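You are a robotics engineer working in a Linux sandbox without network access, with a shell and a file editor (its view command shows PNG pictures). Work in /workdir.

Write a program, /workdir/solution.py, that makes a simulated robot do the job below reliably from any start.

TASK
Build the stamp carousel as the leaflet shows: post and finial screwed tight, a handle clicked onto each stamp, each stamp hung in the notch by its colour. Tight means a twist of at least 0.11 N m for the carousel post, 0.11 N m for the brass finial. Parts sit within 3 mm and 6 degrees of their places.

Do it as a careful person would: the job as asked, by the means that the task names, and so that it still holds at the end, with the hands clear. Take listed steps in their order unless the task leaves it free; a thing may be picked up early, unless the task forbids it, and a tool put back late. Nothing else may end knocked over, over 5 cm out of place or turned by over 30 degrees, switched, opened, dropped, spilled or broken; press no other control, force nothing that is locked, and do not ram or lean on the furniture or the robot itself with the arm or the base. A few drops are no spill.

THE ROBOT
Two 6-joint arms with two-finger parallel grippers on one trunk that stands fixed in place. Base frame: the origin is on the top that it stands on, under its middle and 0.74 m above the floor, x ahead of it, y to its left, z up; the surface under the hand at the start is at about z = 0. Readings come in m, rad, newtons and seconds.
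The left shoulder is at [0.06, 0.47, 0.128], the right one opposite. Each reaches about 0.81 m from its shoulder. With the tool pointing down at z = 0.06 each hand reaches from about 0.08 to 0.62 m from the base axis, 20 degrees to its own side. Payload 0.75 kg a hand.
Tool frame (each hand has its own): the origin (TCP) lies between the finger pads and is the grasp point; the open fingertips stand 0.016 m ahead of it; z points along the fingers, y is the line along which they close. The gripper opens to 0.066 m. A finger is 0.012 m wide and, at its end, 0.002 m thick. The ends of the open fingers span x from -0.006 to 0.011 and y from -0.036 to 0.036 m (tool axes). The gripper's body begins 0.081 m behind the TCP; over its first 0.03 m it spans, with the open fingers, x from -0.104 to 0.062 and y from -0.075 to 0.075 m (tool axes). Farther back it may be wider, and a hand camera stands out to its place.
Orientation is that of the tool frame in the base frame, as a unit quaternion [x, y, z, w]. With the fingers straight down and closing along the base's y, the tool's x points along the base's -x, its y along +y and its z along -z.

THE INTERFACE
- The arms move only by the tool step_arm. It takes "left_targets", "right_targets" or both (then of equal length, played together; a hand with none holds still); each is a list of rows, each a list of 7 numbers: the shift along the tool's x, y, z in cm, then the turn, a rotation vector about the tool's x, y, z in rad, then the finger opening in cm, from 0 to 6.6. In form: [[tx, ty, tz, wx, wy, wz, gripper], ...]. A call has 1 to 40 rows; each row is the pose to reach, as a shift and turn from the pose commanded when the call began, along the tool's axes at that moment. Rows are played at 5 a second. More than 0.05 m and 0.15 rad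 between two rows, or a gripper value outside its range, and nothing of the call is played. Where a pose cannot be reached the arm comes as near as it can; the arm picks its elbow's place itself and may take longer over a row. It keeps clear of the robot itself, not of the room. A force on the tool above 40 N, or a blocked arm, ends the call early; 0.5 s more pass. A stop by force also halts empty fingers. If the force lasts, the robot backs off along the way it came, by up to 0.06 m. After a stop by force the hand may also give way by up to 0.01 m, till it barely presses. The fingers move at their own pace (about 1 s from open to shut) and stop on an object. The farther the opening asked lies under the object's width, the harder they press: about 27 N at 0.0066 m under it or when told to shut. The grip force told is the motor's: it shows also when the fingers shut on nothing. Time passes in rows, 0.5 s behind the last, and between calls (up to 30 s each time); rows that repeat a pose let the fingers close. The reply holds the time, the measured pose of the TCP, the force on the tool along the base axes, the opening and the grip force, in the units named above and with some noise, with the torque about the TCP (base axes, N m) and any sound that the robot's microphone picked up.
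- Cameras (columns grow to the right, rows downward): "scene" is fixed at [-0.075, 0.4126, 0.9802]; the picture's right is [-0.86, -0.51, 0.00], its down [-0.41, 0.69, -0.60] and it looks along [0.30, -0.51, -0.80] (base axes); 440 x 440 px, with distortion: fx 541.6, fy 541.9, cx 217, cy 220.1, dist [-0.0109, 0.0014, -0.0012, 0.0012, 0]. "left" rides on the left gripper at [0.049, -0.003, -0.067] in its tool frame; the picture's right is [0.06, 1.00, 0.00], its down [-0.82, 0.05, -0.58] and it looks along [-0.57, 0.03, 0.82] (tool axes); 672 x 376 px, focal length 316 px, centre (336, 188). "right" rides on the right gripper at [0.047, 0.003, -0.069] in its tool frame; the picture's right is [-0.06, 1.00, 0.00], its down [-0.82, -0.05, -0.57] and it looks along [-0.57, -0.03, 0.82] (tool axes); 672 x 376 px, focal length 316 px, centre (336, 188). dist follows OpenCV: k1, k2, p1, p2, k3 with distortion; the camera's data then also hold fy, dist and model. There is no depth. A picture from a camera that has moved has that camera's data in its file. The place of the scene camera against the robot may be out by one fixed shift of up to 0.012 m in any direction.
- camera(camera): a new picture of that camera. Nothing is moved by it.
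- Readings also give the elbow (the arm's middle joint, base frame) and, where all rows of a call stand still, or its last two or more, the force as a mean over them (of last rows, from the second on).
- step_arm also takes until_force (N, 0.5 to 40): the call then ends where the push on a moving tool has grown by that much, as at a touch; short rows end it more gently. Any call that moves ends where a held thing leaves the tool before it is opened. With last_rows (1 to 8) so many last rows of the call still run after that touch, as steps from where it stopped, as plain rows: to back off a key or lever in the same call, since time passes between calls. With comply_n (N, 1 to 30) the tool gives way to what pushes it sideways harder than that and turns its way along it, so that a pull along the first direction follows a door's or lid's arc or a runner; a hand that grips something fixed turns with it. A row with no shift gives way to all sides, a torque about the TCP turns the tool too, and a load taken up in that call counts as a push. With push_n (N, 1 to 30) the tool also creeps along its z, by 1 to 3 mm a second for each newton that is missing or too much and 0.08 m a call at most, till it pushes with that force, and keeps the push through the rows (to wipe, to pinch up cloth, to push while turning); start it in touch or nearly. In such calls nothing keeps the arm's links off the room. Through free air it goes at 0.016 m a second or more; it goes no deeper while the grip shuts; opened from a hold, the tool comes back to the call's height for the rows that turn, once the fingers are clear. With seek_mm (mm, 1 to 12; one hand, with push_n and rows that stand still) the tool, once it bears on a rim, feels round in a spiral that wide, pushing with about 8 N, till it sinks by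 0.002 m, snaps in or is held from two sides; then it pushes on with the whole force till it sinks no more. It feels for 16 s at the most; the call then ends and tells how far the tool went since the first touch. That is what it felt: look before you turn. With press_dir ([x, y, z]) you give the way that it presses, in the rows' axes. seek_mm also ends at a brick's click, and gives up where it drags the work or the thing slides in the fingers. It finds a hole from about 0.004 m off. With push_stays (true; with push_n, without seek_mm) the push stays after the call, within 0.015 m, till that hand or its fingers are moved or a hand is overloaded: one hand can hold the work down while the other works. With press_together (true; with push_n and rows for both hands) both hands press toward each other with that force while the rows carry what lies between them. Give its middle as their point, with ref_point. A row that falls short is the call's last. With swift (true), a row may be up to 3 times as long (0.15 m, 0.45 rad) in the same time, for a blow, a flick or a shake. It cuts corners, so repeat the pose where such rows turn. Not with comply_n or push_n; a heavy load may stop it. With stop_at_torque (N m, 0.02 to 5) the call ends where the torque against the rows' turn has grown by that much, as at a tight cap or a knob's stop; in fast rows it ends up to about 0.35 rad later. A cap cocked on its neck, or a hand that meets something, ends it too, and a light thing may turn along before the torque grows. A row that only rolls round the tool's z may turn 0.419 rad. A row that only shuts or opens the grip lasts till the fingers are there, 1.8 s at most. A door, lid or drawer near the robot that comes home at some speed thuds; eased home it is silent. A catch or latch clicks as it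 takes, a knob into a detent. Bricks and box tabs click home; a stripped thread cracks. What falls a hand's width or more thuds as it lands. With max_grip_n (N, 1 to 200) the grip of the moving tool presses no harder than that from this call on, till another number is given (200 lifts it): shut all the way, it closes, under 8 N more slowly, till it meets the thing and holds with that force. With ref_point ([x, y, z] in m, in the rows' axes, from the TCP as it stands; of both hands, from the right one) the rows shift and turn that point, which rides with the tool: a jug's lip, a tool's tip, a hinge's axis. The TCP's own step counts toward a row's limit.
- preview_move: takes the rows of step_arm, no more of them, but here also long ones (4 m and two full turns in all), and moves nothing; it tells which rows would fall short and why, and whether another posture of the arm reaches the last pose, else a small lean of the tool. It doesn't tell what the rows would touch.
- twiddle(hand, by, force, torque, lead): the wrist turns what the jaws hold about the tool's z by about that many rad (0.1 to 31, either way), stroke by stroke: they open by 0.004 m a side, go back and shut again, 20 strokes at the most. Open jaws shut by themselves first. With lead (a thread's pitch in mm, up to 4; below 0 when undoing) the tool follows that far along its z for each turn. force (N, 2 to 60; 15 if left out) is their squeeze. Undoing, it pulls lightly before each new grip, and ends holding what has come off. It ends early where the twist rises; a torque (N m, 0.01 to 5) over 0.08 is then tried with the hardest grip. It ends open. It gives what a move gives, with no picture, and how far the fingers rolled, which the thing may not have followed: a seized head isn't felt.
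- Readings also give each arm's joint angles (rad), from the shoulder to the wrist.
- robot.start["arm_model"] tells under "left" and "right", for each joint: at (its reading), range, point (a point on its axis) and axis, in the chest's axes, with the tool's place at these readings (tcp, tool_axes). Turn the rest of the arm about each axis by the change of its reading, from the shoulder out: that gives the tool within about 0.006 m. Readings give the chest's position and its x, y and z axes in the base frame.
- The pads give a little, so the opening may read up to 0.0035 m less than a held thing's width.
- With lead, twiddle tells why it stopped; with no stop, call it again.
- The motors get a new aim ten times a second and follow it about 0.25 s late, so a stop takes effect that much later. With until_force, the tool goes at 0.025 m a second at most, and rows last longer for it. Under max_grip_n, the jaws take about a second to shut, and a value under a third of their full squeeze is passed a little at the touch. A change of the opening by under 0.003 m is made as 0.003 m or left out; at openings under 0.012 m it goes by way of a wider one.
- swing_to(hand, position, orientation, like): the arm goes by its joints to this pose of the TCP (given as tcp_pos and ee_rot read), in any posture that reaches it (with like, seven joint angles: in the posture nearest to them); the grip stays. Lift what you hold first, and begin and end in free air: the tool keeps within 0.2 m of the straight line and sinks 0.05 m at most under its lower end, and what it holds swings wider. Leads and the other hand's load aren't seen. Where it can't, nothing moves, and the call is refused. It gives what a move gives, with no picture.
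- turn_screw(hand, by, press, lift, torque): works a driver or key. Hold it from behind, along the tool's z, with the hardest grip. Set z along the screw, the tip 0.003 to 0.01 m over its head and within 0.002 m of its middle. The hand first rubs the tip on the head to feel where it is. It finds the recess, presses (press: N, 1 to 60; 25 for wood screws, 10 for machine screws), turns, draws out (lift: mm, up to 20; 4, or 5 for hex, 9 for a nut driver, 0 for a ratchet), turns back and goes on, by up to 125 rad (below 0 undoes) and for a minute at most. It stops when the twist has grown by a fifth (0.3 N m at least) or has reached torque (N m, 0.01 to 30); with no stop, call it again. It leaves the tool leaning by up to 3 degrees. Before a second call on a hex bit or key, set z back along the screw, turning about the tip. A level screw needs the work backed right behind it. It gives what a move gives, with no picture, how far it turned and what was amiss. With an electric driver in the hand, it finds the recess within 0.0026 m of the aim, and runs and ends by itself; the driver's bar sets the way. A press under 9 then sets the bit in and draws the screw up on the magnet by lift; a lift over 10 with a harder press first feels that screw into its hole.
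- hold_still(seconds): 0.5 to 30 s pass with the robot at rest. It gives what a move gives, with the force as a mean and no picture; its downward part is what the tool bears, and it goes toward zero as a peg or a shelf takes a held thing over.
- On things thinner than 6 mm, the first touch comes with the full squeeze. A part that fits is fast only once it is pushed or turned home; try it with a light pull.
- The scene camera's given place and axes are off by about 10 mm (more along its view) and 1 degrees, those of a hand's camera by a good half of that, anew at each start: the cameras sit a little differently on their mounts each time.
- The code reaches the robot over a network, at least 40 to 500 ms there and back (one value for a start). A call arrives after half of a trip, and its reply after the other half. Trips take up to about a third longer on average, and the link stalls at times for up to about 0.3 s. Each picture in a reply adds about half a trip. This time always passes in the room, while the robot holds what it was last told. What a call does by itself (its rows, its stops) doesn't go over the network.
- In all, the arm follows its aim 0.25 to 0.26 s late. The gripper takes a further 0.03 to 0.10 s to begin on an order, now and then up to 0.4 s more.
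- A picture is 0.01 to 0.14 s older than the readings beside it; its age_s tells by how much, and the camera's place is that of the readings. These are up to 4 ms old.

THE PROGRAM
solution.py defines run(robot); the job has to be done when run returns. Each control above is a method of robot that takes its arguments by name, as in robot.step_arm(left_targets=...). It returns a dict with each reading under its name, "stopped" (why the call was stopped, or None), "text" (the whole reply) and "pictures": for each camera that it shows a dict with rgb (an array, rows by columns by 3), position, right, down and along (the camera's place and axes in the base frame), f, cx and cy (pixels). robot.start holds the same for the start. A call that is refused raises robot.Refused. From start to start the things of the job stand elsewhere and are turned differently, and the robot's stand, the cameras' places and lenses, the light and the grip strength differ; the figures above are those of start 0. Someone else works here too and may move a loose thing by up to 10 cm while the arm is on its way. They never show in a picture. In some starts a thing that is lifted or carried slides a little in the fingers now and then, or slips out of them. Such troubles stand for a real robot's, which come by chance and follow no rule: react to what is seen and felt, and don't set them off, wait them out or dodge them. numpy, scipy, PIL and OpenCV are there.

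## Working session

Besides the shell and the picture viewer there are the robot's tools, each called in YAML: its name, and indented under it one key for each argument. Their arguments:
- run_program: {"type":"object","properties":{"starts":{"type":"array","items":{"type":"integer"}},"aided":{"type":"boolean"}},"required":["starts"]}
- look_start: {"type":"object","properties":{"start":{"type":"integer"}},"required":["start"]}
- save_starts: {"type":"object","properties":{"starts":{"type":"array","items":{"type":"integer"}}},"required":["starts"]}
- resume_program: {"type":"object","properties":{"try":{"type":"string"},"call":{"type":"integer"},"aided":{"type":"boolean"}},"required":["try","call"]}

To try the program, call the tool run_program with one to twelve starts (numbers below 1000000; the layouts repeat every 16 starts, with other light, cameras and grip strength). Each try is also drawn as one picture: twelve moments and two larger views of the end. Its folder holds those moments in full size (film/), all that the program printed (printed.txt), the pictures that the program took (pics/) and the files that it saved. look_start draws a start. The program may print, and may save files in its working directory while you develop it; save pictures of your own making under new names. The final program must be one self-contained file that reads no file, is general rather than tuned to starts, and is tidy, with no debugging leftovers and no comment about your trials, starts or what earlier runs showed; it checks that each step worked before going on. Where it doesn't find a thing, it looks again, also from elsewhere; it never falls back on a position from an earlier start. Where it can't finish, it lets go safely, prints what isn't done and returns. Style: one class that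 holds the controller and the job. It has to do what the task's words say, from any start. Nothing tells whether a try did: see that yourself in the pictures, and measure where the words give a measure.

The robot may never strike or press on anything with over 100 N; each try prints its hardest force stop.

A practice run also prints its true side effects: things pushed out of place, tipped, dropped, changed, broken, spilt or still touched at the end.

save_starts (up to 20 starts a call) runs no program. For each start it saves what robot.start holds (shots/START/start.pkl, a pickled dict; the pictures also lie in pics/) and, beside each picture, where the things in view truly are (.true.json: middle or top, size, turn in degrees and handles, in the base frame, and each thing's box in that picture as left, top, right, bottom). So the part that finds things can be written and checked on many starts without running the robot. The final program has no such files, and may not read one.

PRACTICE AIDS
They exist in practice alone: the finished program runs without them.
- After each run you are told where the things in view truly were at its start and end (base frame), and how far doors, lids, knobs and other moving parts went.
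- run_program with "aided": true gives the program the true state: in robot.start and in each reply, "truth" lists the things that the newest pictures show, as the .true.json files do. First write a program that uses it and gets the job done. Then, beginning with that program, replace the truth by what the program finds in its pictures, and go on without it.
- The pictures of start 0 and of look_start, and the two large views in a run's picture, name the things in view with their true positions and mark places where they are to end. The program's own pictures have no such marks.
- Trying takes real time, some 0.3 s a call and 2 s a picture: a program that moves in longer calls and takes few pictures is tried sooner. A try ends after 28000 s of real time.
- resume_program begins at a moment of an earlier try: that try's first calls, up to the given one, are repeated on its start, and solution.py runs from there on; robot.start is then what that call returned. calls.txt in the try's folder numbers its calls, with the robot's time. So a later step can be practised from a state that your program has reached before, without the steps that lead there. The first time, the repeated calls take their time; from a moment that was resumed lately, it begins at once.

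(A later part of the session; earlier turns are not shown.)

```bash
cd /workdir && cat src/f_class.py src/g_see.py src/h_room.py
```

```text
class Trouble(Exception):
    """A step did not go as planned and has to be tried again."""


class Carousel:
    """The controller and the job."""

    def __init__(self, robot):
        self.robot = robot
        self.left, self.right = self.arms = [self.new_arm(hand, index) for index, hand in enumerate(('left', 'right'))]
        self.read(robot.start)
        for arm in self.arms:
            arm.aim = arm.q + slack(arm, arm.q)[0]
        self.parts = [Record(kind=kind, o=np.array([.3, -.1, 0]), a=UP, known=False, spot=None, seat=None, block=None, done=False)
                      for kind in ('foot', 'post', 'wheel', 'finial') + COLOURS + ('handle',) * 6]
        self.foot, self.post, self.wheel, self.finial = self.parts[:4]
        self.blocks, self.handles = self.parts[4:10], self.parts[10:]
        self.anchor, self.wheel_yaw = self.foot, 0.
        self.foot.seat = np.zeros(3)
        self.views, self.spots, self.leaflets, self.boards = [], [], [], []
        self.clutter = self.unknown = np.ones(CELLS.shape[:2], np.float32)
        self.least_gap = .0015

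    @property
    def things(self):
        """The parts whose places are known."""
        return [thing for thing in self.parts if thing.known]

    def new_arm(self, hand, index):
        start = self.robot.start
        model, picture = start['arm_model'][hand], start['pictures'][hand]
        (p, R), (eye, axes) = tool_pose(start, hand), camera_pose(picture)
        return Record(name=hand, index=index, shoulder=np.add(model['point'][1], start['chest position']),
                      signs=np.array([-1, 1, 1, -1, 1, -1] if hand == 'left' else [1] * 6),
                      limits=np.array(model['range'])[JOINTS] * [[1], [1], [1], [.7], [1], [1]] + [.04, -.04],
                      camera=(R.T @ (eye - p), R.T @ axes), cal=np.zeros(15), cal_prior=(np.zeros(15), np.diag(CAL_SPREAD ** -2)),
                      side=np.zeros(6), opening=OPEN, held=None, parked=False)

    def read(self, reply):
        self.reply = reply
        for arm in self.arms:
            arm.q = np.array(reply[arm.name + '_joint angles'])[JOINTS] * arm.signs
            chain = forward(arm, arm.q)
            jacobian = cross(chain.axes, chain.p - chain.points).T
            miss = tool_pose(reply, arm.name)[0] - chain.p
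            arm.q = arm.q + np.clip(jacobian.T @ np.linalg.solve(jacobian @ jacobian.T + .01 * np.eye(3), miss), -5e-4, 5e-4)
            arm.width = reply[arm.name + '_grip_width']

    # ---- seeing

    def snap(self, arm):
        picture = self.robot.camera(camera=arm.name)['pictures'][arm.name]
        view = Record(arm=arm, q=arm.q, load=weight(forward(arm, arm.q)), width=arm.width, image=np.ascontiguousarray(picture['rgb']),
                      f=picture['f'], centre=np.array([picture['cx'], picture['cy']]) - .5, sightings={})
        place_camera(view)
        mask_fingers(view)
        return view

    def fit_fingers(self, arm, views):
        """Tells how the camera sits on its mount from where the open fingers show in its pictures."""
        backdrop = np.sort([view.image for view in views], axis=0)[-2]
        gradient = [cv2.Sobel(np.sqrt(cv2.GaussianBlur(backdrop[..., 1].astype(np.float32), (0, 0), 3)), -1, *d) for d in ((1, 0), (0, 1))]
        view = Record(image=backdrop, f=views[0].f, centre=views[0].centre)
        view.eye, view.R = mount(arm)
        points, normals = [], []
        for side in (1, -1):
            for first, last, count in FINGER_EDGES:
                points.append((np.linspace(first, last, count) + [0, views[0].width / 2, 0]) * [1, side, 1])
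                along = unit(np.diff(project(view, points[-1][[0, -1]]), axis=0)[0])
                normals += [side * np.array([-along[1], along[0]])] * count
        points, normals = np.concatenate(points), np.array(normals)
        shifts = np.stack(np.meshgrid(*[np.arange(-.02, .0201, .0016)] * 3), -1).reshape(-1, 3)
        pixels = project(view, points - shifts[:, None])
        merit = sum(sample(g, pixels, cv2.BORDER_CONSTANT) * n for g, n in zip(gradient, normals.T)).mean(1)
        arm.cal[6:9] = shifts[merit.argmax()]
        prior = np.diag(CAL_SPREAD[6:12] ** -2)
        for reach in (8, 5, 3, 2, 2):
            view.eye, view.R = mount(arm)
            pixels = project(view, points)
            offsets, contrast, _ = edges(view, pixels, normals, 'black', reach)
            trust = ramp(contrast, (.5, 1.5, 99, 99)) * (abs(pixels - view.centre) < view.centre - 4).all(1)
            matrix, pull = normal_equations(-edge_slopes(view, points, normals, view.eye), offsets, trust, .5 * reach)
            arm.cal[6:12] += np.linalg.solve(matrix + prior, pull - prior @ arm.cal[6:12])
        mean, information = arm.cal_prior
        mean[6:12] = arm.cal[6:12]
        information[6:12, 6:12] = np.linalg.inv(np.linalg.inv(matrix + prior) + np.diag([.0003] * 3 + [.002] * 3) ** 2)
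        for view in views:
            place_camera(view)
            mask_fingers(view)

    def others(self, *things):
        return solids_of([thing for thing in self.things if not any(thing is t for t in things)])

    def put(self, thing, origin, axis=UP):
        """Notes that a thing has come to rest at a new place."""
        thing.o, thing.a, thing.known = np.array(origin), np.array(axis), True
        spread, model = np.array([.03, .03, .004, .15, .15, .15]), PARTS[thing.kind]
        core = core_of(thing)
        supports = (0, BOARD_TOP, BLOCK_TOP) if upright(thing) and thing.kind == 'handle' else (0, BOARD_TOP)
        support = min(supports if thing.seat is None else thing.seat[2:], key=lambda z: abs(core[2] - z - model.core[int(upright(thing))]))
        height = support + model.core[int(upright(thing))]
        if upright(thing) and abs(core[2] - height) < .005:
            thing.o, thing.a = core * FLAT + UP * support, UP
            spread[2:] = .0002 + support / 50, .002, .002, .002
        elif thing.kind == 'handle' and abs(core[2] - height) < .0035:
            thing.o, spread[2] = thing.o + UP * (height - core[2]), .0005
        thing.spot = Record(index=len(self.spots), core=core_of(thing), a=thing.a, first=(core_of(thing), thing.a), spread=spread)
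        self.spots.append(thing.spot)
        self.follow()
        return thing

    def forget(self, thing):
        thing.known, thing.spot = False, None
        self.follow()

    def follow(self):
        """Keeps the fitted parts with what they are fitted to."""
        for thing in self.parts:
            if thing.seat is not None and thing is not self.anchor:
                thing.o, thing.a = self.anchor.o * FLAT + rot_z(self.wheel_yaw) @ thing.seat, UP
                thing.known, thing.spot = self.anchor.known, None
            if thing.block:
                thing.block.o, thing.block.a = thing.o - thing.a * BLOCK_TOP, thing.a
                thing.block.known, thing.block.spot = thing.known, None

    def missing(self):
        """The parts that have to be looked for."""
        elsewhere = [handle.block for handle in self.handles] + [arm.held.thing for arm in self.arms if arm.held]
        return [thing for thing in self.parts if not thing.known and (thing.seat is None or thing is self.anchor)
                and not any(thing is other for other in elsewhere)]

    def note(self, view, thing, found):
        """Keeps a fit, in the camera's axes, as a measurement for the calibration."""
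        covariance = np.linalg.inv(found.information + np.diag([400.] * 3 + [4.] * 3))
        offset, ray = covariance @ found.pull, core_of(found) - view.eye
        covariance[:3, :3] += np.eye(3) * (.0016 * norm(ray)) ** 2 + np.outer(ray, ray) * (.7 / found.size) ** 2
        covariance[3:, 3:] += np.eye(3) * .03 ** 2
        to_camera = np.kron(np.eye(2), view.R.T)
        whiten = np.linalg.cholesky(np.linalg.inv(to_camera @ covariance @ to_camera.T)).T
        view.sightings[thing.spot.index] = (ray @ view.R, found.a @ view.R, to_camera @ offset, whiten)

    def adjust(self, scales=(3,)):
        """Fits the calibration of both arms and the places of all things to every measurement so far."""
        size = 30 + 6 * len(self.spots)
        for scale in scales:
            matrix, pull = np.zeros((size, size)), np.zeros(size)
            for arm in self.arms:
                block = slice(15 * arm.index, 15 * arm.index + 15)
                matrix[block, block], pull[block] = arm.cal_prior[1], arm.cal_prior[1] @ (arm.cal_prior[0] - arm.cal)
            for spot in self.spots:
                block = slice(30 + 6 * spot.index, 36 + 6 * spot.index)
                matrix[block, block] = np.diag(spot.spread ** -2)
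                pull[block] = np.r_[spot.first[0] - spot.core, cross(spot.a, spot.first[1])] / spot.spread ** 2
            for view in self.views:
                chain, to_camera = view.chain, np.kron(np.eye(2), view.R.T)
                for index, (core, axis, offset, whiten) in view.sightings.items():
                    spot = self.spots[index]
                    error = whiten @ (np.r_[(spot.core - view.eye) @ view.R - core, cross(axis, spot.a @ view.R)] - offset)
                    joints = np.c_[cross(chain.axes, spot.core - chain.points), chain.axes]
                    loaded = joints * view.load[:, None]
                    motion = np.r_[joints, np.c_[chain.R.T, np.zeros((3, 3))], np.c_[cross(chain.R.T, spot.core - view.eye), chain.R.T],
                                   [loaded[1], loaded[2], loaded[3] + loaded[4]]]
                    slopes = whiten @ to_camera @ np.c_[-motion.T, np.eye(6)]
                    where = np.r_[15 * view.arm.index + np.arange(15), 30 + 6 * index + np.arange(6)]
                    trust = 1 / (1 + error @ error / scale ** 2)
                    matrix[np.ix_(where, where)] += trust * slopes.T @ slopes
                    pull[where] -= trust * slopes.T @ error
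            step = np.linalg.solve(matrix, pull)
            for arm in self.arms:
                arm.cal = arm.cal + step[15 * arm.index:15 * arm.index + 15]
            for spot, change in zip(self.spots, step[30:].reshape(-1, 6)):
                spot.core, spot.a = spot.core + change[:3], rotation(change[3:]) @ spot.a
            for view in self.views:
                place_camera(view)
        for thing in self.things:
            if thing.spot:
                thing.a = thing.spot.a
                thing.o = thing.spot.core - thing.a * PARTS[thing.kind].core[1]
        self.follow()

    def refit(self, view, thing, leeway=.003, reaches=(5, 3, 2)):
        """The thing as this one picture shows it, or None."""
        spread = [leeway, leeway, leeway / 3] + [.01 + leeway * 2 if upright(thing) else .05] * 3
        solids = np.r_[self.others(thing), solids_of(in_room(hold, view.chain) for hold in self.load(view.arm))]
        return fit([view], [thing], spread, solids, reaches)

    def measure_all(self, views, leeway, reaches):
        for view in views:
            view.sightings = {}
            for thing in self.things:
                found = thing.spot and self.refit(view, thing, leeway, reaches)
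                if found and found.score > .55 and found.shown > .4:
                    self.note(view, thing, found)
        self.adjust((12, 6, 3, 3))

    def search(self, kind, views, rests, leeway=.002, tries=10):
        """Parts of this kind that the pictures show and that are not known yet, the surest first."""
        tried, found, solids = [], [], self.others()
        for guess in guesses(views, kind, rests, 5 * tries):
            core = core_of(guess)
            if any(norm(core - c) < .6 * PARTS[kind].core[0] and guess.a @ a > .85 for c, a in tried):
                continue
            if any(overlap(guess, thing) for thing in self.things + [f for f in found if f.score > .75]) \
                    or any(box_distance(core[None], leaflet)[0] < 0 for leaflet in self.leaflets):
                continue
            near = sorted((view for view in views if in_view(view, project(view, core))), key=lambda view: norm(view.eye - core))[:6]
            tried.append((core, guess.a))
            reach = round(max(7, PARTS[kind].core[0] * 350))
            spread = [.01, .01, leeway] + [leeway * 5 if upright(guess) else .2] * 3
            result = fit(near, [guess], spread, solids, (reach, reach // 2 + 2, 4, 2, 2))
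            if result and result.score > .5 and result.shown > .55 and abs(result.moved[2]) < .003 + 2 * leeway \
                    and abs(result.a[2] - guess.a[2]) < .3:
                result.merit = result.score - .15 / result.shown - .1 * (not upright(result))
                if kind not in ('red', 'pink') or (deepest_shade(near, result) > .8) == (kind == 'red'):
                    found.append(result)
            if len(tried) >= tries:
                break
        kept = []
        for result in sorted(found, key=lambda f: -f.merit):
            if not any(overlap(result, other) or overlap(other, result) for other in kept + self.things):
                kept.append(result)
        return kept

    def calibrate(self, views):
        """The first calibration: parts that exist only once, found in each picture on its own, tie the pictures together."""
        for arm in self.arms:
            self.fit_fingers(arm, [view for view in views if view.arm is arm])
        for thing in [self.foot, self.wheel, self.post] + self.blocks[:5]:
            seen = [(view, found) for view in views
                    for found in self.search(thing.kind, [view], PARTS[thing.kind].rests[:1], .006, 3) if found.score > .6]
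            groups = [[(view, other) for view, other in seen if norm(other.o - found.o) < .05] for _, found in seen]
            group = max(groups, key=lambda group: sum(found.score - .55 for _, found in group), default=[])
            if len(group) > 1:
                self.put(thing, np.mean([found.o for _, found in group], axis=0) * FLAT)
                for view, found in group:
                    self.note(view, thing, found)
        self.views += views
        self.adjust((50, 20, 10, 5, 3))
        self.measure_all(views, .005, (8, 5, 3, 2))

    def find(self, kind, views):
        """Adds the parts of a kind that are missing, as far as the pictures show them."""
        rests = PARTS[kind].rests if kind != self.anchor.kind else [(self.anchor.seat[2] + PARTS[kind].core[1], 0)]
        for rests, least in ((rests, .5),) if kind == 'handle' else ((rests[:1], .7), (rests, .55)):
            wanted = [thing for thing in self.missing() if thing.kind == kind]
            for thing, found in zip(wanted, self.search(kind, views, rests, tries=6 + 10 * len(wanted)) if wanted else []):
                if found.score > least:
                    self.put(thing, found.o, found.a)

    def take_stock(self, views):
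        for kind in ('foot', 'wheel', 'post') + COLOURS + ('finial', 'handle'):
            self.find(kind, views)
        for handle in self.handles:
            for block in self.blocks:
                if handle.spot and block.spot and norm(core_of(block_of(handle, block.kind)) - core_of(block)) < .01:
                    handle.block = block
        self.follow()

    # ---- the room

    def learn_mat(self, arm, views):
        cells = [project(view, CELLS[::4, ::4].reshape(-1, 3)) for view in views]
        tints = tint(np.concatenate([sample(view.image, p)[in_view(view, p)] for view, p in zip(views, cells)]))
        green = tints[(tints * np.exp(-2.1j)).real > .04]
        arm.mat = np.median(green.real) + 1j * np.median(green.imag)

    def map_leaflets(self, views):
        """The leaflets lean back in one plane: the one in which their print agrees between the pictures."""
        prints = []
        for view in views:
            grey, free = np.log(view.image[..., 1].astype(np.float32) + 20), (view.free > 0).astype(np.float32)
            fine, coarse = (cv2.GaussianBlur(grey * free, (0, 0), s) / (cv2.GaussianBlur(free, (0, 0), s) + 1e-3) for s in (2, 8))
            prints.append(np.clip(fine - coarse, -.15, .15) * free)

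        def axes(yaw):
            return rot_z(yaw) @ rot_y(LEAFLET_LEAN)

        def pixels(view, plane, along, upward):
            frame = axes(plane[1])
            return project(view, [plane[0], 0, 0] + along[:, None] * frame[:, 1] + upward[:, None, None] * frame[:, 2])

        def agreement(plane):
            grid = np.arange(-.42, .4, .007), np.arange(.01, .25, .007)
            layers = np.array([sample(image, pixels(view, plane, *grid), cv2.BORDER_CONSTANT) for view, image in zip(views, prints)])
            return (layers.sum(0) ** 2 - (layers ** 2).sum(0)).mean()

        plane = max(((d, yaw) for d in np.arange(.42, .66, .007) for yaw in np.arange(-.15, .16, .05)), key=agreement)
        for step in (1, .5, .25):
            plane = max(((plane[0] + d * step * .004, plane[1] + yaw * step * .02) for d in (-1, 0, 1) for yaw in (-1, 0, 1)), key=agreement)
        along, paper, seen = np.arange(-.6, .7, .003), 0, 0
        for view in views:
            where = pixels(view, plane, along, np.arange(.012, .09, .003))
            shown = in_view(view, where)
            paper, seen = paper + (shown & ~bare(view.arm, sample(view.image, where))).sum(0), seen + shown.sum(0)
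        printed = cv2.morphologyEx((paper >= .7 * seen).astype(np.uint8), cv2.MORPH_OPEN, np.ones((5, 1)))
        printed = cv2.morphologyEx(printed, cv2.MORPH_CLOSE, np.ones((21, 1))).ravel()
        self.leaflets = []
        for first, last in np.nonzero(np.diff(np.r_[0, printed, 0]))[0].reshape(-1, 2):
            if last - first > 20:
                low, high = along[first] - .003, along[last - 1] + .003
                centre = [plane[0], 0, 0] + axes(plane[1]) @ [.1, (low + high) / 2, .13]
                self.leaflets.append(Record(centre=centre, axes=axes(plane[1]), half=np.array([.1, (high - low) / 2, .18])))

    def plan_view(self, views, height, judge):
        """Each picture's verdict on each cell of the table at this height; not a number where it does not show the cell."""
        cells, solids, layers = CELLS.reshape(-1, 3) + UP * height, self.others(), []
        for view in views:
            pixels, layer = project(view, cells), np.full(len(cells), np.nan, np.float32)
            shown = np.nonzero(in_view(view, pixels) & (norm(cells - view.eye) < .5))[0]
            for chunk in np.array_split(shown, 8):
                chunk = chunk[~hidden(cells[chunk], view.eye, solids, .003)]
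                layer[chunk] = judge(view.arm, sample(view.image, pixels[chunk]))
            layers.append(layer.reshape(CELLS.shape[:2]))
        return np.array(layers)

    def map_board(self, views):
        layers = self.plan_view(views, BOARD_TOP, lambda _, rgb: likeness('beech', rgb) - .5)
        wood = (np.nansum(layers, 0) / (np.isfinite(layers).sum(0) + .5)).astype(np.float32)
        wood[CELLS[..., 0] > np.min([box.centre[0] for box in self.leaflets] + [1.]) - .14] = 0
        inner = np.array([(x, y, 0) for x in np.linspace(-1, 1, 21) for y in np.linspace(-1, 1, 15)]) * (BOARD_HALF - .002)
        edge = inner[(abs(inner[:, :2]) > BOARD_HALF[:2] - .003).any(1)]
        outer = edge * (BOARD_HALF + .005) / (BOARD_HALF - .002 + 1e-9)

        def cover(pose):
            inside, rim, outside = (sample(wood, cell_of(points @ rot_z(pose[2]).T + [*pose[:2], 0])).mean() for points in (inner, edge, outer))
            return inside + rim - outside

        middle = CELLS[np.unravel_index(cv2.blur(wood, (33, 33)).argmax(), wood.shape)]
        pose = max((np.array([middle[0] + x, middle[1] + y, yaw]) for x in (-.02, 0, .02) for y in (-.02, 0, .02)
                    for yaw in np.arange(18) * np.pi / 18), key=cover)
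        for step in (.008, .008, .004, .004, .002, .002, .001, .001):
            pose = max((pose + (np.array(move) - 1) * [step, step, step * 10] for move in np.ndindex(3, 3, 3)), key=cover)
        self.boards = [Record(centre=np.array([*pose[:2], BOARD_TOP / 2]), axes=rot_z(pose[2]), half=BOARD_HALF)] if cover(pose) > .3 else []

    def map_clutter(self, views):
        """Whatever else lies on the mat, as each cell's distance from it and from all that has not been seen."""
        def empty(arm, rgb):
            _, chroma, value = shades(rgb)
            return bare(arm, rgb) | (chroma < .25) & (value > 190)

        layers = self.plan_view(views, 0, empty)
        cells, looks = CELLS.reshape(-1, 3), np.isfinite(layers).sum(0)
        known = np.min([solid_distance(cells, solids_of([thing])) for thing in self.things] + [np.ones(len(cells))]
                       + [box_distance(cells, box) - .006 for box in self.boards + self.leaflets], axis=0).reshape(looks.shape) < .012
        taken = ((looks > 0) & (np.nansum(layers > .5, 0) < .2 * looks + .1) & ~known).astype(np.uint8)
        taken = cv2.morphologyEx(taken, cv2.MORPH_OPEN, np.ones((4, 4)))
        unseen = cv2.morphologyEx(((looks == 0) & ~known).astype(np.uint8), cv2.MORPH_OPEN, np.ones((7, 7)))
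        self.clutter, self.unknown = (cv2.distanceTransform(1 - mask, cv2.DIST_L2, 5) * CELL for mask in (taken, taken | unseen))

    def map_room(self, views):
        self.calibrate(views)
        for arm in self.arms:
            self.learn_mat(arm, [view for view in views if view.arm is arm])
        self.map_leaflets(views)
        for _ in range(2):
            self.take_stock(views)
            self.measure_all(views, .003, (6, 3, 2))
        self.map_board(views)
        self.map_clutter(views)
```

```bash
cd /workdir && cat src/i_plan.py src/j_move.py
```

```text
    # ---- planning

    def scene(self, *ignored):
        pegs = [(*(board.centre + board.axes @ peg), *UP, .0035, .008) for board in self.boards for peg in BOARD_PEGS]
        return np.r_[self.others(*ignored), ROBOT, np.reshape(pegs, (-1, 8))]

    def load(self, arm):
        """The parts in a hand, in the tool's frame."""
        hold = arm.held
        return [] if not hold else [hold, block_of(hold, hold.thing.block.kind)] if hold.thing.block else [hold]

    def gaps(self, scene, chain, balls):
        """The room between the arm and the parts, the table, the clutter, the leaflets and the board."""
        forearm = np.linspace(chain.points[2], chain.points[3], 8)
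        points, radii = np.r_[chain.p + balls[:, :3] @ chain.R.T, forearm], np.r_[balls[:, 3], [.04] * 8]
        low = (points[:, 2] - radii).min()
        tops = np.maximum(scene[:, 2], scene[:, 2] + scene[:, 5] * scene[:, 7]) + scene[:, 6] * np.hypot(scene[:, 3], scene[:, 4])
        found = [solid_distance(points, scene[tops > low - .03]), 1.5 * points[:, 2],
                 np.hypot(sample(self.clutter, cell_of(points)), np.maximum(points[:, 2] - CLUTTER_TOP, 0))]
        return np.array([(distance - radii).min() for distance in found + [box_distance(points, box) for box in self.leaflets + self.boards]])

    def crowding(self, scene, chain, opening):
        gaps = self.gaps(scene, chain, hand_balls(round(opening * 1000)))
        return np.inf if gaps.min() < self.least_gap else 3 * (np.maximum(1 - gaps / .008, 0) ** 2).sum()

    def best_grip(self, arm, hold, place, scene, bound=np.inf, via=UP * .035, toward=0 * UP, roll=None):
        """The best pose in which the hand has this hold on a part at this place, or None. The arm must also reach the pose shifted
        by via; the camera is to look toward the given direction, and the last joint is to stand near roll."""
        _, first = bring(hold, place.o, place.a, np.eye(3))
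        R = Rotation.from_rotvec(np.outer(np.arange(36) * np.pi / 18, place.a)).as_matrix() @ first
        p = place.o - R @ hold.o
        q, shifted = inverse(arm, p, R), inverse(arm, p + via, R)
        costs = (hold.price + (strain(q, R) + strain(shifted, R)) / 2 + .06 * abs(q[:, 5] - (roll or arm.q[5]))
                 + norm(toward) + R[..., 0] @ toward)
        usable = (R[:, 2, 2] < -.35) & (abs(R[:, 2, 1]) < .6) & (np.minimum(q, shifted)[:, 4] > .35) & (abs(q[:, 5]) < 2.8)
        costs, best = np.where(usable & np.isfinite(costs), costs, np.inf), None
        for i in np.argsort(costs):
            for play, price in ((.013, 0), (.006, .7)):
                if costs[i] + price < bound:
                    opening = PARTS[hold.kind].width[1] + play + .01 * abs(hold.skew)
                    cost = costs[i] + price + self.crowding(scene, forward(arm, q[i]), opening)
                    if cost < bound:
                        best, bound = Record(arm=arm, hold=hold, place=place, p=p[i], R=R[i], opening=opening, cost=cost), cost
        return best

    def top_grip(self, thing, bound=np.inf):
        return self.best_grip(self.right, hold_of(thing.kind), thing, self.scene(thing, thing.block), bound)

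    def free_places(self, kind, height, standing, scene):
        """Ways for a part to stand or lie on the mat with room round it, each with a price for how well they suit the right arm."""
        cells = CELLS[::5, ::5].reshape(-1, 3)
        room = np.min([solid_distance(cells + UP * .005, scene), sample(self.unknown, cell_of(cells))]
                      + [box_distance(cells, box) for box in self.boards + self.leaflets], axis=0) - max(PARTS[kind].core[0] - .018, 0)
        from_foot, reach = norm(cells - self.foot.o * FLAT), norm(cells[:, :2] - self.right.shoulder[:2])
        prices = (3 * np.maximum(1 - room / .06, 0) ** 2 + 25 * np.maximum(reach - .46, 0) + 25 * np.maximum(.24 - reach, 0)
                  + 30 * np.maximum(.17 - from_foot, 0) + 20 * np.maximum(.2 - norm(cells), 0) + 2 * norm(cells - [.28, -.12, 0]))
        usable = (room > (.028 if standing else .04)) & (from_foot > .125) & (reach < .66) & (cells[:, 0] > .1)
        chosen, places, model = np.zeros((0, 3)), [], PARTS[kind]
        for i in np.argsort(prices):
            if usable[i] and len(chosen) < 50 and (norm(chosen - cells[i]) > .035).all():
                chosen = np.r_[chosen, cells[i:i + 1]]
                if standing:
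                    poses, leans = [(cells[i] + UP * height, UP)], [0]
                else:
                    tilt, leans = np.radians(96) if height else [tilt for _, tilt in model.rests if tilt][0], np.radians([52, -52])
                    axes = [level(yaw) * np.sin(tilt) + UP * np.cos(tilt) for yaw in np.arange(8) * np.pi / 4]
                    poses = [(cells[i] + UP * max(model.core[0], .0125) - axis * (model.core[1] - [.015, .015, 0]), axis) for axis in axes]
                for origin, axis in poses:
                    place = Record(kind=kind, o=origin, a=axis)
                    grips = [self.best_grip(self.right, hold_of(kind, lean), place, scene, 3) for lean in leans]
                    place.price = prices[i] + min([grip.cost for grip in grips if grip] + [7])
                    places.append(place)
        return sorted(places, key=lambda place: place.price)

    def best_place(self, arm, hold, places, scene, bound=14.):
        best = None
        for place in places:
            grip = place.price < bound and self.best_grip(arm, hold, place, scene, bound - place.price)
            if grip:
                grip.cost += place.price
                best, bound = grip, grip.cost
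        return best

    def best_move(self, things):
        """The cheapest way to take one of these like things and set it down where the right arm can go on with it: the grip,
        and the places that are free for it. None if there is no way."""
        kind, height, options = things[0].kind, BLOCK_TOP if things[0].block else 0, []
        for thing in things:
            scene = self.scene(thing, thing.block)
            holds = ([(lean, 0, 0) for lean in (0, 15, -15, 28, -28, 40, -40)] if upright(thing) else
                     [(lean * sign, skew, shallow) for lean in (45, 52, 59, 66, 78, 90, 105, 120) for sign in (1, -1)
                      for skew in (0, .35, -.35) for shallow in (0, .003)])
            for arm in self.arms:
                for lean, skew, shallow in holds:
                    grip = self.best_grip(arm, hold_of(kind, np.radians(lean), skew, shallow), thing, scene, 16)
                    if grip:
                        cost = grip.cost + .5 * (arm is self.left)
                        options += [(cost, grip, True)] * (abs(lean) < 70) + [(cost + 4, grip, False)] * (not upright(thing))
        scene = self.scene(*things, things[0].block) if len(things) == 1 else self.scene()
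        places, prices, best, bound = {}, {}, None, np.inf
        for cost, grip, standing in sorted(options, key=lambda option: option[0]):
            if cost + .6 >= bound:
                break
            if standing not in places:
                places[standing] = self.free_places(kind, height, standing, scene)
            key = grip.arm.name, grip.hold.lean, standing
            if key not in prices:
                place = self.best_place(grip.arm, hold_of(kind, grip.hold.lean), places[standing], scene, min(14, bound - cost))
                prices[key] = place.cost if place else np.inf
            if cost + prices[key] < bound:
                best, bound = (grip, standing), cost + prices[key]
        return best

    # ---- moving

    def send(self, arm, rows, **options):
        rows = [[*map(float, row), min(6.6, 100 * float(arm.opening))] for row in rows]
        self.read(self.robot.step_arm(**{arm.name + '_targets': rows}, **options))
        arm.parked = False
        if self.reply['stopped']:
            arm.aim = arm.q + slack(arm, arm.q)[0]
        if arm.held and arm.width < .5 * PARTS[arm.held.kind].width[0]:
            thing = arm.held.thing
            thing.o, thing.block, arm.held = in_room(arm.held, true_chain(arm, arm.q)).o, None, None
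            raise Trouble(f'the {thing.kind} has slipped out of the hand')

    def command(self, arm, aims):
        """Plays these aims for the joints."""
        aims = subdivide(arm, [arm.aim] + aims, .047, .142)
        for first in range(0, len(aims), 40):
            start, batch = forward(arm, arm.aim), aims[first:first + 40]
            arm.aim, chains = batch[-1], [forward(arm, aim) for aim in batch]
            self.send(arm, [np.r_[(chain.p - start.p) @ start.R * 100, rotvec(start.R.T @ chain.R)] for chain in chains])
            if self.reply['stopped']:
                raise Trouble(f"the {arm.name} arm was stopped: {self.reply['stopped']}")

    def play(self, arm, path, touching=False):
        """Takes the joints through these postures, aiming beyond each by what they are known to trail."""
        first, last, aims = arm.q, arm.q, [arm.aim]
        for q in path:
            moved = abs(q - last) > .001
            arm.side, last = np.where(moved, np.sign(q - last), arm.side), np.where(moved, q, last)
            sag, friction = slack(arm, q)
            aims.append(np.where(moved, q + sag + arm.side * friction, aims[-1]))
        self.command(arm, aims[1:] + aims[-1:])
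        if not touching:
            sag, friction = slack(arm, arm.q)
            lag = arm.aim - arm.q - sag
            miss = lag - np.where(abs(arm.q - first) > .004, arm.side * friction, np.clip(lag, -friction, friction))
            arm.aim = arm.aim - miss + np.clip(.7 * miss, -.006, .006)

    def line(self, arm, p, R, step=.02, touching=False):
        """Takes the tool straight to a pose."""
        now = true_chain(arm, arm.q)
        turn = rotvec(now.R.T @ R)
        shares = np.linspace(0, 1, int(max(norm(p - now.p) / step, norm(turn) / .12)) + 2)[1:]
        path = [solve(arm, now.p + (p - now.p) * share, now.R @ rotation(turn * share)) for share in shares]
        if any(q is None for q in path) or abs(np.diff([arm.q] + path, axis=0)).max() > 1:
            raise Trouble(f'the {arm.name} arm cannot reach along a line')
        self.play(arm, path, touching)

    def settle(self, arm, p, R, tolerance=.001, tries=3, step=.02):
        """Goes to a pose and corrects what the arm falls short by; tells what is left."""
        for _ in range(tries):
            self.line(arm, p, R, step)
            miss = true_chain(arm, arm.q).p - p
            if norm(miss) < tolerance:
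                break
        return miss

    def rise(self, arm, height, step=.02):
        """Lifts the tool between the pads, by less where the arm does not reach."""
        now = true_chain(arm, arm.q)
        for share in (1, .7, .4):
            p = now.p + upward(now.R) * height * share
            if solve(arm, p, now.R) is not None:
                return self.line(arm, p, now.R, step)

    def raised(self, arm, q, height):
        """The posture with the tool lifted to this height, and drawn toward the shoulder as far as need be."""
        now = true_chain(arm, q)
        for pull in np.arange(0, .2, .01):
            lifted = solve(arm, now.p + UP * max(0, height - now.p[2]) + unit((arm.shoulder - now.p) * FLAT) * pull, now.R)
            if lifted is not None and lifted[2] > min(q[2] - .01, .5) and abs(lifted - q).max() < 1.5:
                return lifted
        return q

    def travel(self, arm, goal):
        """Goes to a posture by the lowest way that keeps the hand, and what it holds, clear of everything."""
        scene = self.scene()
        carried = [np.c_[hold.o + PARTS[hold.kind].rims @ turning(UP, hold.a).T, np.full(len(PARTS[hold.kind].rims), .004)]
                   for hold in self.load(arm)]
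        balls = np.concatenate([hand_balls(round(1000 * (arm.width if arm.held else arm.opening)))] + carried)
        ends = [true_chain(arm, q) for q in (arm.q, goal)]
        spare = [self.gaps(scene, chain, balls) - .003 for chain in ends]
        best, best_margin = None, -np.inf
        for height in [0] + [min(end.p[2] for end in ends) + lift for lift in (.03, .06, .09, .12, .16, .2)]:
            corners = [arm.q, self.raised(arm, arm.q, height), self.raised(arm, goal, height), goal] if height else [arm.q, goal]
            margin = np.inf
            for chain in (true_chain(arm, q) for q in subdivide(arm, corners, .02, .15)):
                needed = np.min([gaps + .3 * norm(chain.p - end.p) for gaps, end in zip(spare, ends)] + [0 * spare[0] + .022], axis=0)
                margin = min(margin, (self.gaps(scene, chain, balls) - needed).min())
            if margin > best_margin:
                best, best_margin = corners, margin
            if margin > 0:
                break
        legs = [subdivide(arm, leg, .04, .135) for leg in zip(best, best[1:]) if abs(leg[1] - leg[0]).max() > 1e-3]
        if legs:
            self.play(arm, [q for leg in legs for q in leg + leg[-1:]][:-1])

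    def go(self, arm, p, R):
        goal = solve(arm, p, R)
        if goal is None:
            raise Trouble(f'the {arm.name} arm cannot reach a pose')
        self.travel(arm, goal)

    def park(self, arm):
        if not arm.parked:
            self.travel(arm, station(arm, REST[arm.name]))
            arm.parked = True

    def use(self, arm):
        """Gets the other arm out of this one's way."""
        self.park(self.arms[1 - arm.index])

    def grip(self, arm, opening):
        arm.opening = opening
        self.send(arm, [np.zeros(6)])

    def roll(self, arm, angle, sink=0., step=.4, **options):
        """Turns the tool about its own z, and moves it along z."""
        arm.aim = arm.aim + [0, 0, 0, 0, 0, angle]
        shares = np.linspace(0, 1, int(abs(angle) / step) + 2)[1:]
        self.send(arm, np.outer(shares, [0, 0, 100 * sink, 0, 0, angle]), **options)

    def press(self, arm, *forces):
        """Presses straight down with the fingertips with these forces in turn, by aiming each joint beyond where it stands."""
        chain, (sag, friction) = forward(arm, arm.q), slack(arm, arm.q)
        levers = -cross(chain.axes, chain.p + chain.R[:, 2] * .016 - chain.points)[:, 2]
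        self.command(arm, [arm.q + sag + GIVE * levers * force + friction * np.clip(levers * force / 2, -.6, .6) for force in forces])
```

```bash
cd /workdir && cat src/k_hand.py
```

```text
    # ---- looking again

    def keep(self, view):
        """Adds a picture to the calibration and brings the places of the things in it up to date."""
        seen = []
        for thing in self.things:
            found = thing.spot and self.refit(view, thing, .005, (10, 6, 3, 2))
            if found and found.score > .55 and found.shown > .4:
                self.note(view, thing, found)
                seen.append(thing)
        self.views.append(Record(arm=view.arm, q=view.q, load=view.load, sightings=view.sightings, chain=view.chain, eye=view.eye, R=view.R))
        self.adjust((6, 3))
        place_camera(view)
        for thing in seen:
            found = self.refit(view, thing, .005, (10, 6, 3, 2))
            if found and found.score > .6 and (norm(found.moved[:2]) > .0015 + .006 * norm(found.o - view.eye) or norm(found.moved[3:]) > .1):
                del view.sightings[thing.spot.index]
                self.note(view, self.put(thing, found.o, found.a), found)
        return view

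    def spot(self, view, thing):
        """The thing as this picture shows it, also if it has shifted. If it is not there, it counts as missing."""
        found = self.refit(view, thing, .003, (8, 5, 3, 2)) if thing.known else None
        if found and found.score > .5:
            return found
        self.forget(thing)
        self.take_stock([view])
        found = self.refit(view, thing) if thing.known else None
        if found and found.score > .5:
            return found
        raise Trouble(f'the {thing.kind} is not where it was')

    def look_round(self, enough):
        """Looks for the missing parts from one place after another, first near where they were last."""
        views, stations = [], [(arm, pose) for arm in self.arms for pose in SURVEY[arm.name]]
        while stations and not enough():
            lost = np.array([thing.o * FLAT for thing in self.missing()])
            stations.sort(key=lambda s: norm(lost - np.array(s[1][:3]) * FLAT - .1 * level(np.radians(s[1][3]))).min() + .1 * s[0].parked)
            arm, pose = stations.pop(0)
            self.use(arm)
            arm.opening = OPEN
            self.travel(arm, station(arm, pose))
            views.append(self.keep(self.snap(arm)))
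            if len(views) > 1:
                self.take_stock(views)
        return enough()

    def need(self, *things):
        if not self.look_round(lambda: all(thing.known for thing in things)):
            raise Trouble(f"the {' and '.join(thing.kind for thing in things if not thing.known)} cannot be found")

    def measure_hold(self, view):
        """Finds how the part sits in the hand, also if it has slid, and tells where that puts it in the room."""
        hold, chain = view.arm.held, view.chain
        frame, expected = np.kron(np.eye(2), chain.R), in_room(hold.first, chain)
        solids = solids_of(in_room(part, chain) for part in self.load(view.arm)[1:])
        narrow, wide = (frame * np.square(spread) @ frame.T for spread in ([.002, .001, .001, .015, .04, .01], [.004, .001, .005, .03, .2, .1]))
        found = fit([view], hold.kind, expected.o, expected.a, narrow, solids, (12, 7, 4, 2, 2))
        if not found or found.score < .65 or abs(found.moved @ frame)[2] > .0015:
            tries = [fit([view], hold.kind, expected.o - UP * slide, expected.a, wide, solids, (20, 12, 7, 4, 2, 2)) for slide in (0, .005, .01)]
            slid = max(filter(None, tries), key=lambda result: result.score, default=None)
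            if slid and slid.score > max(found.score + .05 if found else 0, .45):
                found, hold.first = slid, Record(kind=hold.kind, o=(slid.o - chain.p) @ chain.R, a=slid.a @ chain.R)
        if found and found.score > .4:
            hold.o, hold.a = (found.o - chain.p) @ chain.R, found.a @ chain.R
        return in_room(hold, chain)

    def read_dots(self, view, wheel):
        """Finds how the wheel is turned from its colour dots; tells whether they were seen."""
        top, angles = wheel.o + wheel.a * .006, np.arange(72) * np.pi / 36
        solids = np.r_[self.others(self.wheel), solids_of([wheel])[1:], solids_of(in_room(hold, view.chain) for hold in self.load(view.arm))]
        ring = np.array([level(angle) for angle in angles])

        def shown(points):
            return in_view(view, project(view, points)) & ~hidden(points, view.eye, solids)

        points = top + ring * DOTS[0]
        rgb, visible = sample(view.image, project(view, points)), shown(points)
        votes = sum(np.roll(likeness(colour, rgb) * visible, -12 * k) for k, colour in enumerate(COLOURS))
        votes = sum(np.roll(votes, k) * (3 - abs(k)) for k in range(-2, 3)) / 9
        if votes.max() < 1.3:
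            return False
        yaw = angles[votes.argmax()]
        for reach in (9, 5, 3, 2):
            matrix, pull = np.diag([1e7, 1e7, 1e2]), np.zeros(3)
            for k, colour in enumerate(COLOURS):
                points = top + level(yaw + k * np.pi / 3) * DOTS[0] + ring[::3] * DOTS[1]
                pixels = project(view, points)
                normals = unit((np.roll(pixels, 1, 0) - np.roll(pixels, -1, 0))[:, ::-1] * [1, -1])
                normals *= np.sign((normals * (pixels - pixels.mean(0))).sum())
                offsets, contrast, _ = edges(view, pixels, normals, colour, reach)
                terms = normal_equations(edge_slopes(view, points, normals, top)[:, [0, 1, 5]], offsets,
                                         shown(points) * ramp(contrast, (.15, .5, 99, 99)), .5 * reach)
                matrix, pull = matrix + terms[0], pull + terms[1]
            yaw += np.linalg.solve(matrix, pull)[2]
        self.wheel_yaw = yaw
        self.follow()
        return True

    # ---- handling

    def pick(self, grip):
        """Looks at a part from close by, takes it as planned and lifts it a little."""
        arm, hold, thing, model = grip.arm, grip.hold, grip.place, PARTS[grip.hold.kind]
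        self.use(arm)
        arm.opening, p, R = grip.opening, grip.p, grip.R
        lift = upward(R) * max(.03, top_of(thing) - (p + R[:, 2] * .016)[2] + .014)
        back = next((back for back in (.02, .01) if solve(arm, p + lift - R[:, 2] * back, R) is not None), 0)
        self.go(arm, p + lift - R[:, 2] * back, R)
        for _ in range(3):
            found = self.spot(self.keep(self.snap(arm)), thing)
            if norm(core_of(found) - (grip.p + grip.R @ (hold.o + hold.a * model.core[1]))) > .012 or found.a @ grip.R @ hold.a < .95:
                raise Trouble(f'the {thing.kind} has been moved')
            origin, axis = (core_of(found) * FLAT + UP * thing.o[2], UP) if thing.a[2] > .999 else (found.o, found.a)
            (p, R), before = bring(hold, origin, axis, grip.R), p
            self.settle(arm, p + lift, R, .0015, 2)
            if norm(p - before) < .004:
                break
        if self.settle(arm, p, R, .0015, 2, .012) @ unit(lift) > .004:
            raise Trouble(f'the fingers do not get down round the {thing.kind}')
        self.grip(arm, 0)
        if not model.width[0] < arm.width < model.width[1] + .01 * abs(hold.skew):
            raise Trouble(f'the fingers have missed the {thing.kind}')
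        now = true_chain(arm, arm.q)
        arm.held = Record(kind=thing.kind, thing=thing, o=(origin - now.p) @ now.R, a=axis @ now.R, skew=0, price=0)
        arm.held.o[1] -= (arm.held.o + arm.held.a * model.grasp[0])[1]
        arm.held.first = Record(**vars(arm.held))
        self.forget(thing)
        self.rise(arm, .025, .012)
        if thing.block:
            self.check_stamp(arm, Record(o=origin, a=axis))

    def check_stamp(self, arm, before):
        """Makes sure that the block has come up with its handle."""
        view, handle = self.snap(arm), arm.held.thing
        held, block = self.measure_hold(view), handle.block
        lifted, left = (fit([view], block.kind, place.o - place.a * BLOCK_TOP, place.a, [.002] * 3 + [.03] * 3, solids_of([held]), (8, 5, 3, 2))
                        for place in (held, before))
        if left and left.score > max(.5, lifted.score if lifted else 0):
            handle.block = None
            self.put(block, left.o, left.a)
            raise Trouble(f'the handle has come off the {block.kind} block')

    def held_height(self, arm):
        return in_room(arm.held, true_chain(arm, arm.q)).o[2]

    def lower(self, arm, floor, step=.004):
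        """Lowers the tool in short steps till it has sunk to this height or sinks no more; tells by how much it fell short."""
        now = start = true_chain(arm, arm.q)
        while now.p[2] > floor + .001:
            before = now.p[2]
            self.line(arm, start.p * FLAT + UP * max(before - step, floor - .001), start.R, touching=True)
            now = true_chain(arm, arm.q)
            if before - now.p[2] < .0009:
                break
        return now.p[2] - floor

    def lower_held(self, arm, height):
        """The same for the bottom of the part in the hand."""
        return self.lower(arm, true_chain(arm, arm.q).p[2] + height - self.held_height(arm))

    def release(self, arm, opening, place=None):
        """Stops pressing, lets go and lifts the fingers off the part; tells where that was."""
        now = true_chain(arm, arm.q)
        place, arm.held = place or in_room(arm.held, now), None
        self.press(arm, 0)
        self.grip(arm, opening)
        self.rise(arm, max(.035, top_of(place) - (now.p + now.R[:, 2] * .016)[2] + .018), .015)
        return place

    def set_down(self, arm, standing):
        """Sets what the hand holds on a free place."""
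        hold, thing = arm.held, arm.held.thing
        scene = self.scene()
        places = self.free_places(hold.kind, BLOCK_TOP if thing.block else 0, standing, scene)
        for _ in range(3):
            grip = self.best_place(arm, hold, places, scene)
            if not grip:
                break
            self.go(arm, grip.p + UP * .02, grip.R)
            self.measure_hold(self.snap(arm))
            p, R = bring(hold, grip.place.o, grip.place.a, grip.R)
            q = solve(arm, p, R)
            if q is not None and norm(rotvec(R @ grip.R.T)) < .4 and self.gaps(scene, true_chain(arm, q), hand_balls(40)).min() > 0:
                self.settle(arm, p + UP * .003, R, .0015, 2, .012)
                self.lower(arm, p[2] - .002)
                place = self.release(arm, grip.opening)
                self.put(thing, place.o * FLAT + UP * grip.place.o[2], grip.place.a)
                return self.spot(self.keep(self.snap(arm)), thing)
        if standing:
            return self.set_down(arm, False)
        raise Trouble(f'there is no place to set the {hold.kind} down')

    def relocate(self, things):
        """Moves one of these like things to where the right arm can go on with it."""
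        for self.least_gap in (.0015, -.001, -.004):
            move = self.best_move(things)
            if move:
                break
        self.least_gap = .0015
        if not move:
            raise Trouble(f'no {things[0].kind} can be taken where it is')
        self.pick(move[0])
        self.set_down(move[0].arm, move[1])

    def fetch(self, things):
        """Takes one of these like things from above with the right hand, after standing it within reach if need be."""
        for _ in range(4):
            grips = [self.top_grip(thing, 3) for thing in things if thing.known and upright(thing)]
            if any(grips):
                return self.pick(min(filter(None, grips), key=lambda grip: grip.cost))
            self.relocate([thing for thing in things if thing.known])
        raise Trouble(f'no {things[0].kind} could be stood up within reach')

    def insert(self, base):
        """Puts the part in the right hand onto the pin that stands on this base."""
        arm, hold = self.right, self.right.held
        rim, rest, _ = FITS[hold.kind]
        over = Record(o=base.o * FLAT + UP * (rim + .016), a=UP)
        grip = self.best_grip(arm, hold, over, self.scene(), via=UP * (rest - rim - .016), roll=-2 * (hold.kind in PITCH))
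        if not grip:
            raise Trouble(f'the {hold.kind} cannot be brought over the {base.kind}')
        self.go(arm, grip.p, grip.R)
        target = base.o
        for offset in np.r_[np.zeros((2, 3)), [level(angle) for angle in np.radians([0, 120, 240, 60, 180, 300])]]:
            for clearance in (.008, .004, .003, .003, .003):
                view = self.snap(arm)
                held = self.measure_hold(view)
                if hold.kind != 'wheel':
                    target = core_of(self.spot(view, base))
                aim = target * FLAT + offset * (.003 if hold.kind == 'wheel' else .0012)
                if norm(held.o * FLAT - aim) < .0006 and held.o[2] < rim + .006:
                    break
                if norm(held.o * FLAT - aim) > .02:
                    raise Trouble(f'the {base.kind} has been moved')
                self.line(arm, *bring(hold, aim + UP * (rim + clearance), UP, view.chain.R))
            self.lower_held(arm, rest - .001)
            if self.measure_hold(self.snap(arm)).o[2] < rest + .003:
                return
            self.rise(arm, rim + .006 - self.held_height(arm), .01)
        raise Trouble(f'the {hold.kind} does not go onto the {base.kind}')

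    def regrip(self, thing, roll):
        """Takes a new grip on a part that sits on the carousel's axis, and presses it down so that the foot stays still."""
        arm, model = self.right, PARTS[thing.kind]
        self.press(arm, 0)
        self.grip(arm, model.width[1] + .01)
        self.roll(arm, roll - arm.q[5])
        view = self.keep(self.snap(arm))
        origin = self.spot(view, self.anchor).o * FLAT + UP * (FITS[thing.kind][2] + .001)
        p, R = bring(hold_of(thing.kind), origin, UP, view.chain.R)
        for _ in range(2):
            self.settle(arm, p, R, .0015)
            self.grip(arm, 0)
            if model.width[0] < arm.width < model.width[1]:
                return self.bear_down(arm)
            self.grip(arm, model.width[1] + .01)
            p = p + UP * .002
        raise Trouble(f'the fingers have missed the {thing.kind}')

    def bear_down(self, arm):
        now = true_chain(arm, arm.q)
        self.line(arm, now.p - UP * .003, now.R, touching=True)

    def screw(self, thing):
        """Turns a part stroke by stroke till the wrist feels that it is tight."""
        arm, (_, rest, home), pitch = self.right, FITS[thing.kind], PITCH[thing.kind]
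        turned, snug, firm = 0., 0, 0
        while turned * pitch / (2 * np.pi) < 2.5 * (rest - home):
            if arm.q[5] > 2.3 or arm.opening:
                self.regrip(thing, .8 if snug else -2.75)
            before = arm.q[5]
            if snug:
                self.roll(arm, .1, step=.035)
            else:
                self.roll(arm, 2.75 - before, (2.75 - before) * pitch / (2 * np.pi), stop_at_torque=.13)
            turned += arm.q[5] - before
            torque = self.reply['right_torque'][2]
            firm += snug > 0 and torque > .16
            if firm > 3 or firm > 1 and torque > .24:
                return
            snug = 4 if torque > .11 or self.reply['stopped'] else max(snug - 1, 0)
        raise Trouble(f'the {thing.kind} does not get tight')

    def click(self, handle):
        """Presses a handle that stands on its block home with the shut fingers."""
        arm, tips = self.right, Record(kind='handle', o=mm([3.5, 0, 16 + 56]), a=-UP, skew=0, price=0)
        grip = self.best_grip(arm, tips, handle, self.scene(handle, handle.block))
        if not grip:
            return self.relocate([handle])
        self.use(arm)
        self.go(arm, grip.p + UP * .018, grip.R)
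        found = self.spot(self.keep(self.snap(arm)), handle)
        p, R = bring(tips, (found.o + found.a * .05) * FLAT + UP * BLOCK_TOP, UP, grip.R)
        self.grip(arm, 0)
        self.settle(arm, p + UP * .004, R)
        self.lower(arm, p[2] - .001)
        for force in (10, 15, 20, 25, 29):
            self.press(arm, force - 4, force, force)
            if 'snap' in str(self.reply.get('heard')):
                break
        self.press(arm, force / 2, 0)
        self.rise(arm, .02)
        handle.block.done = True
```

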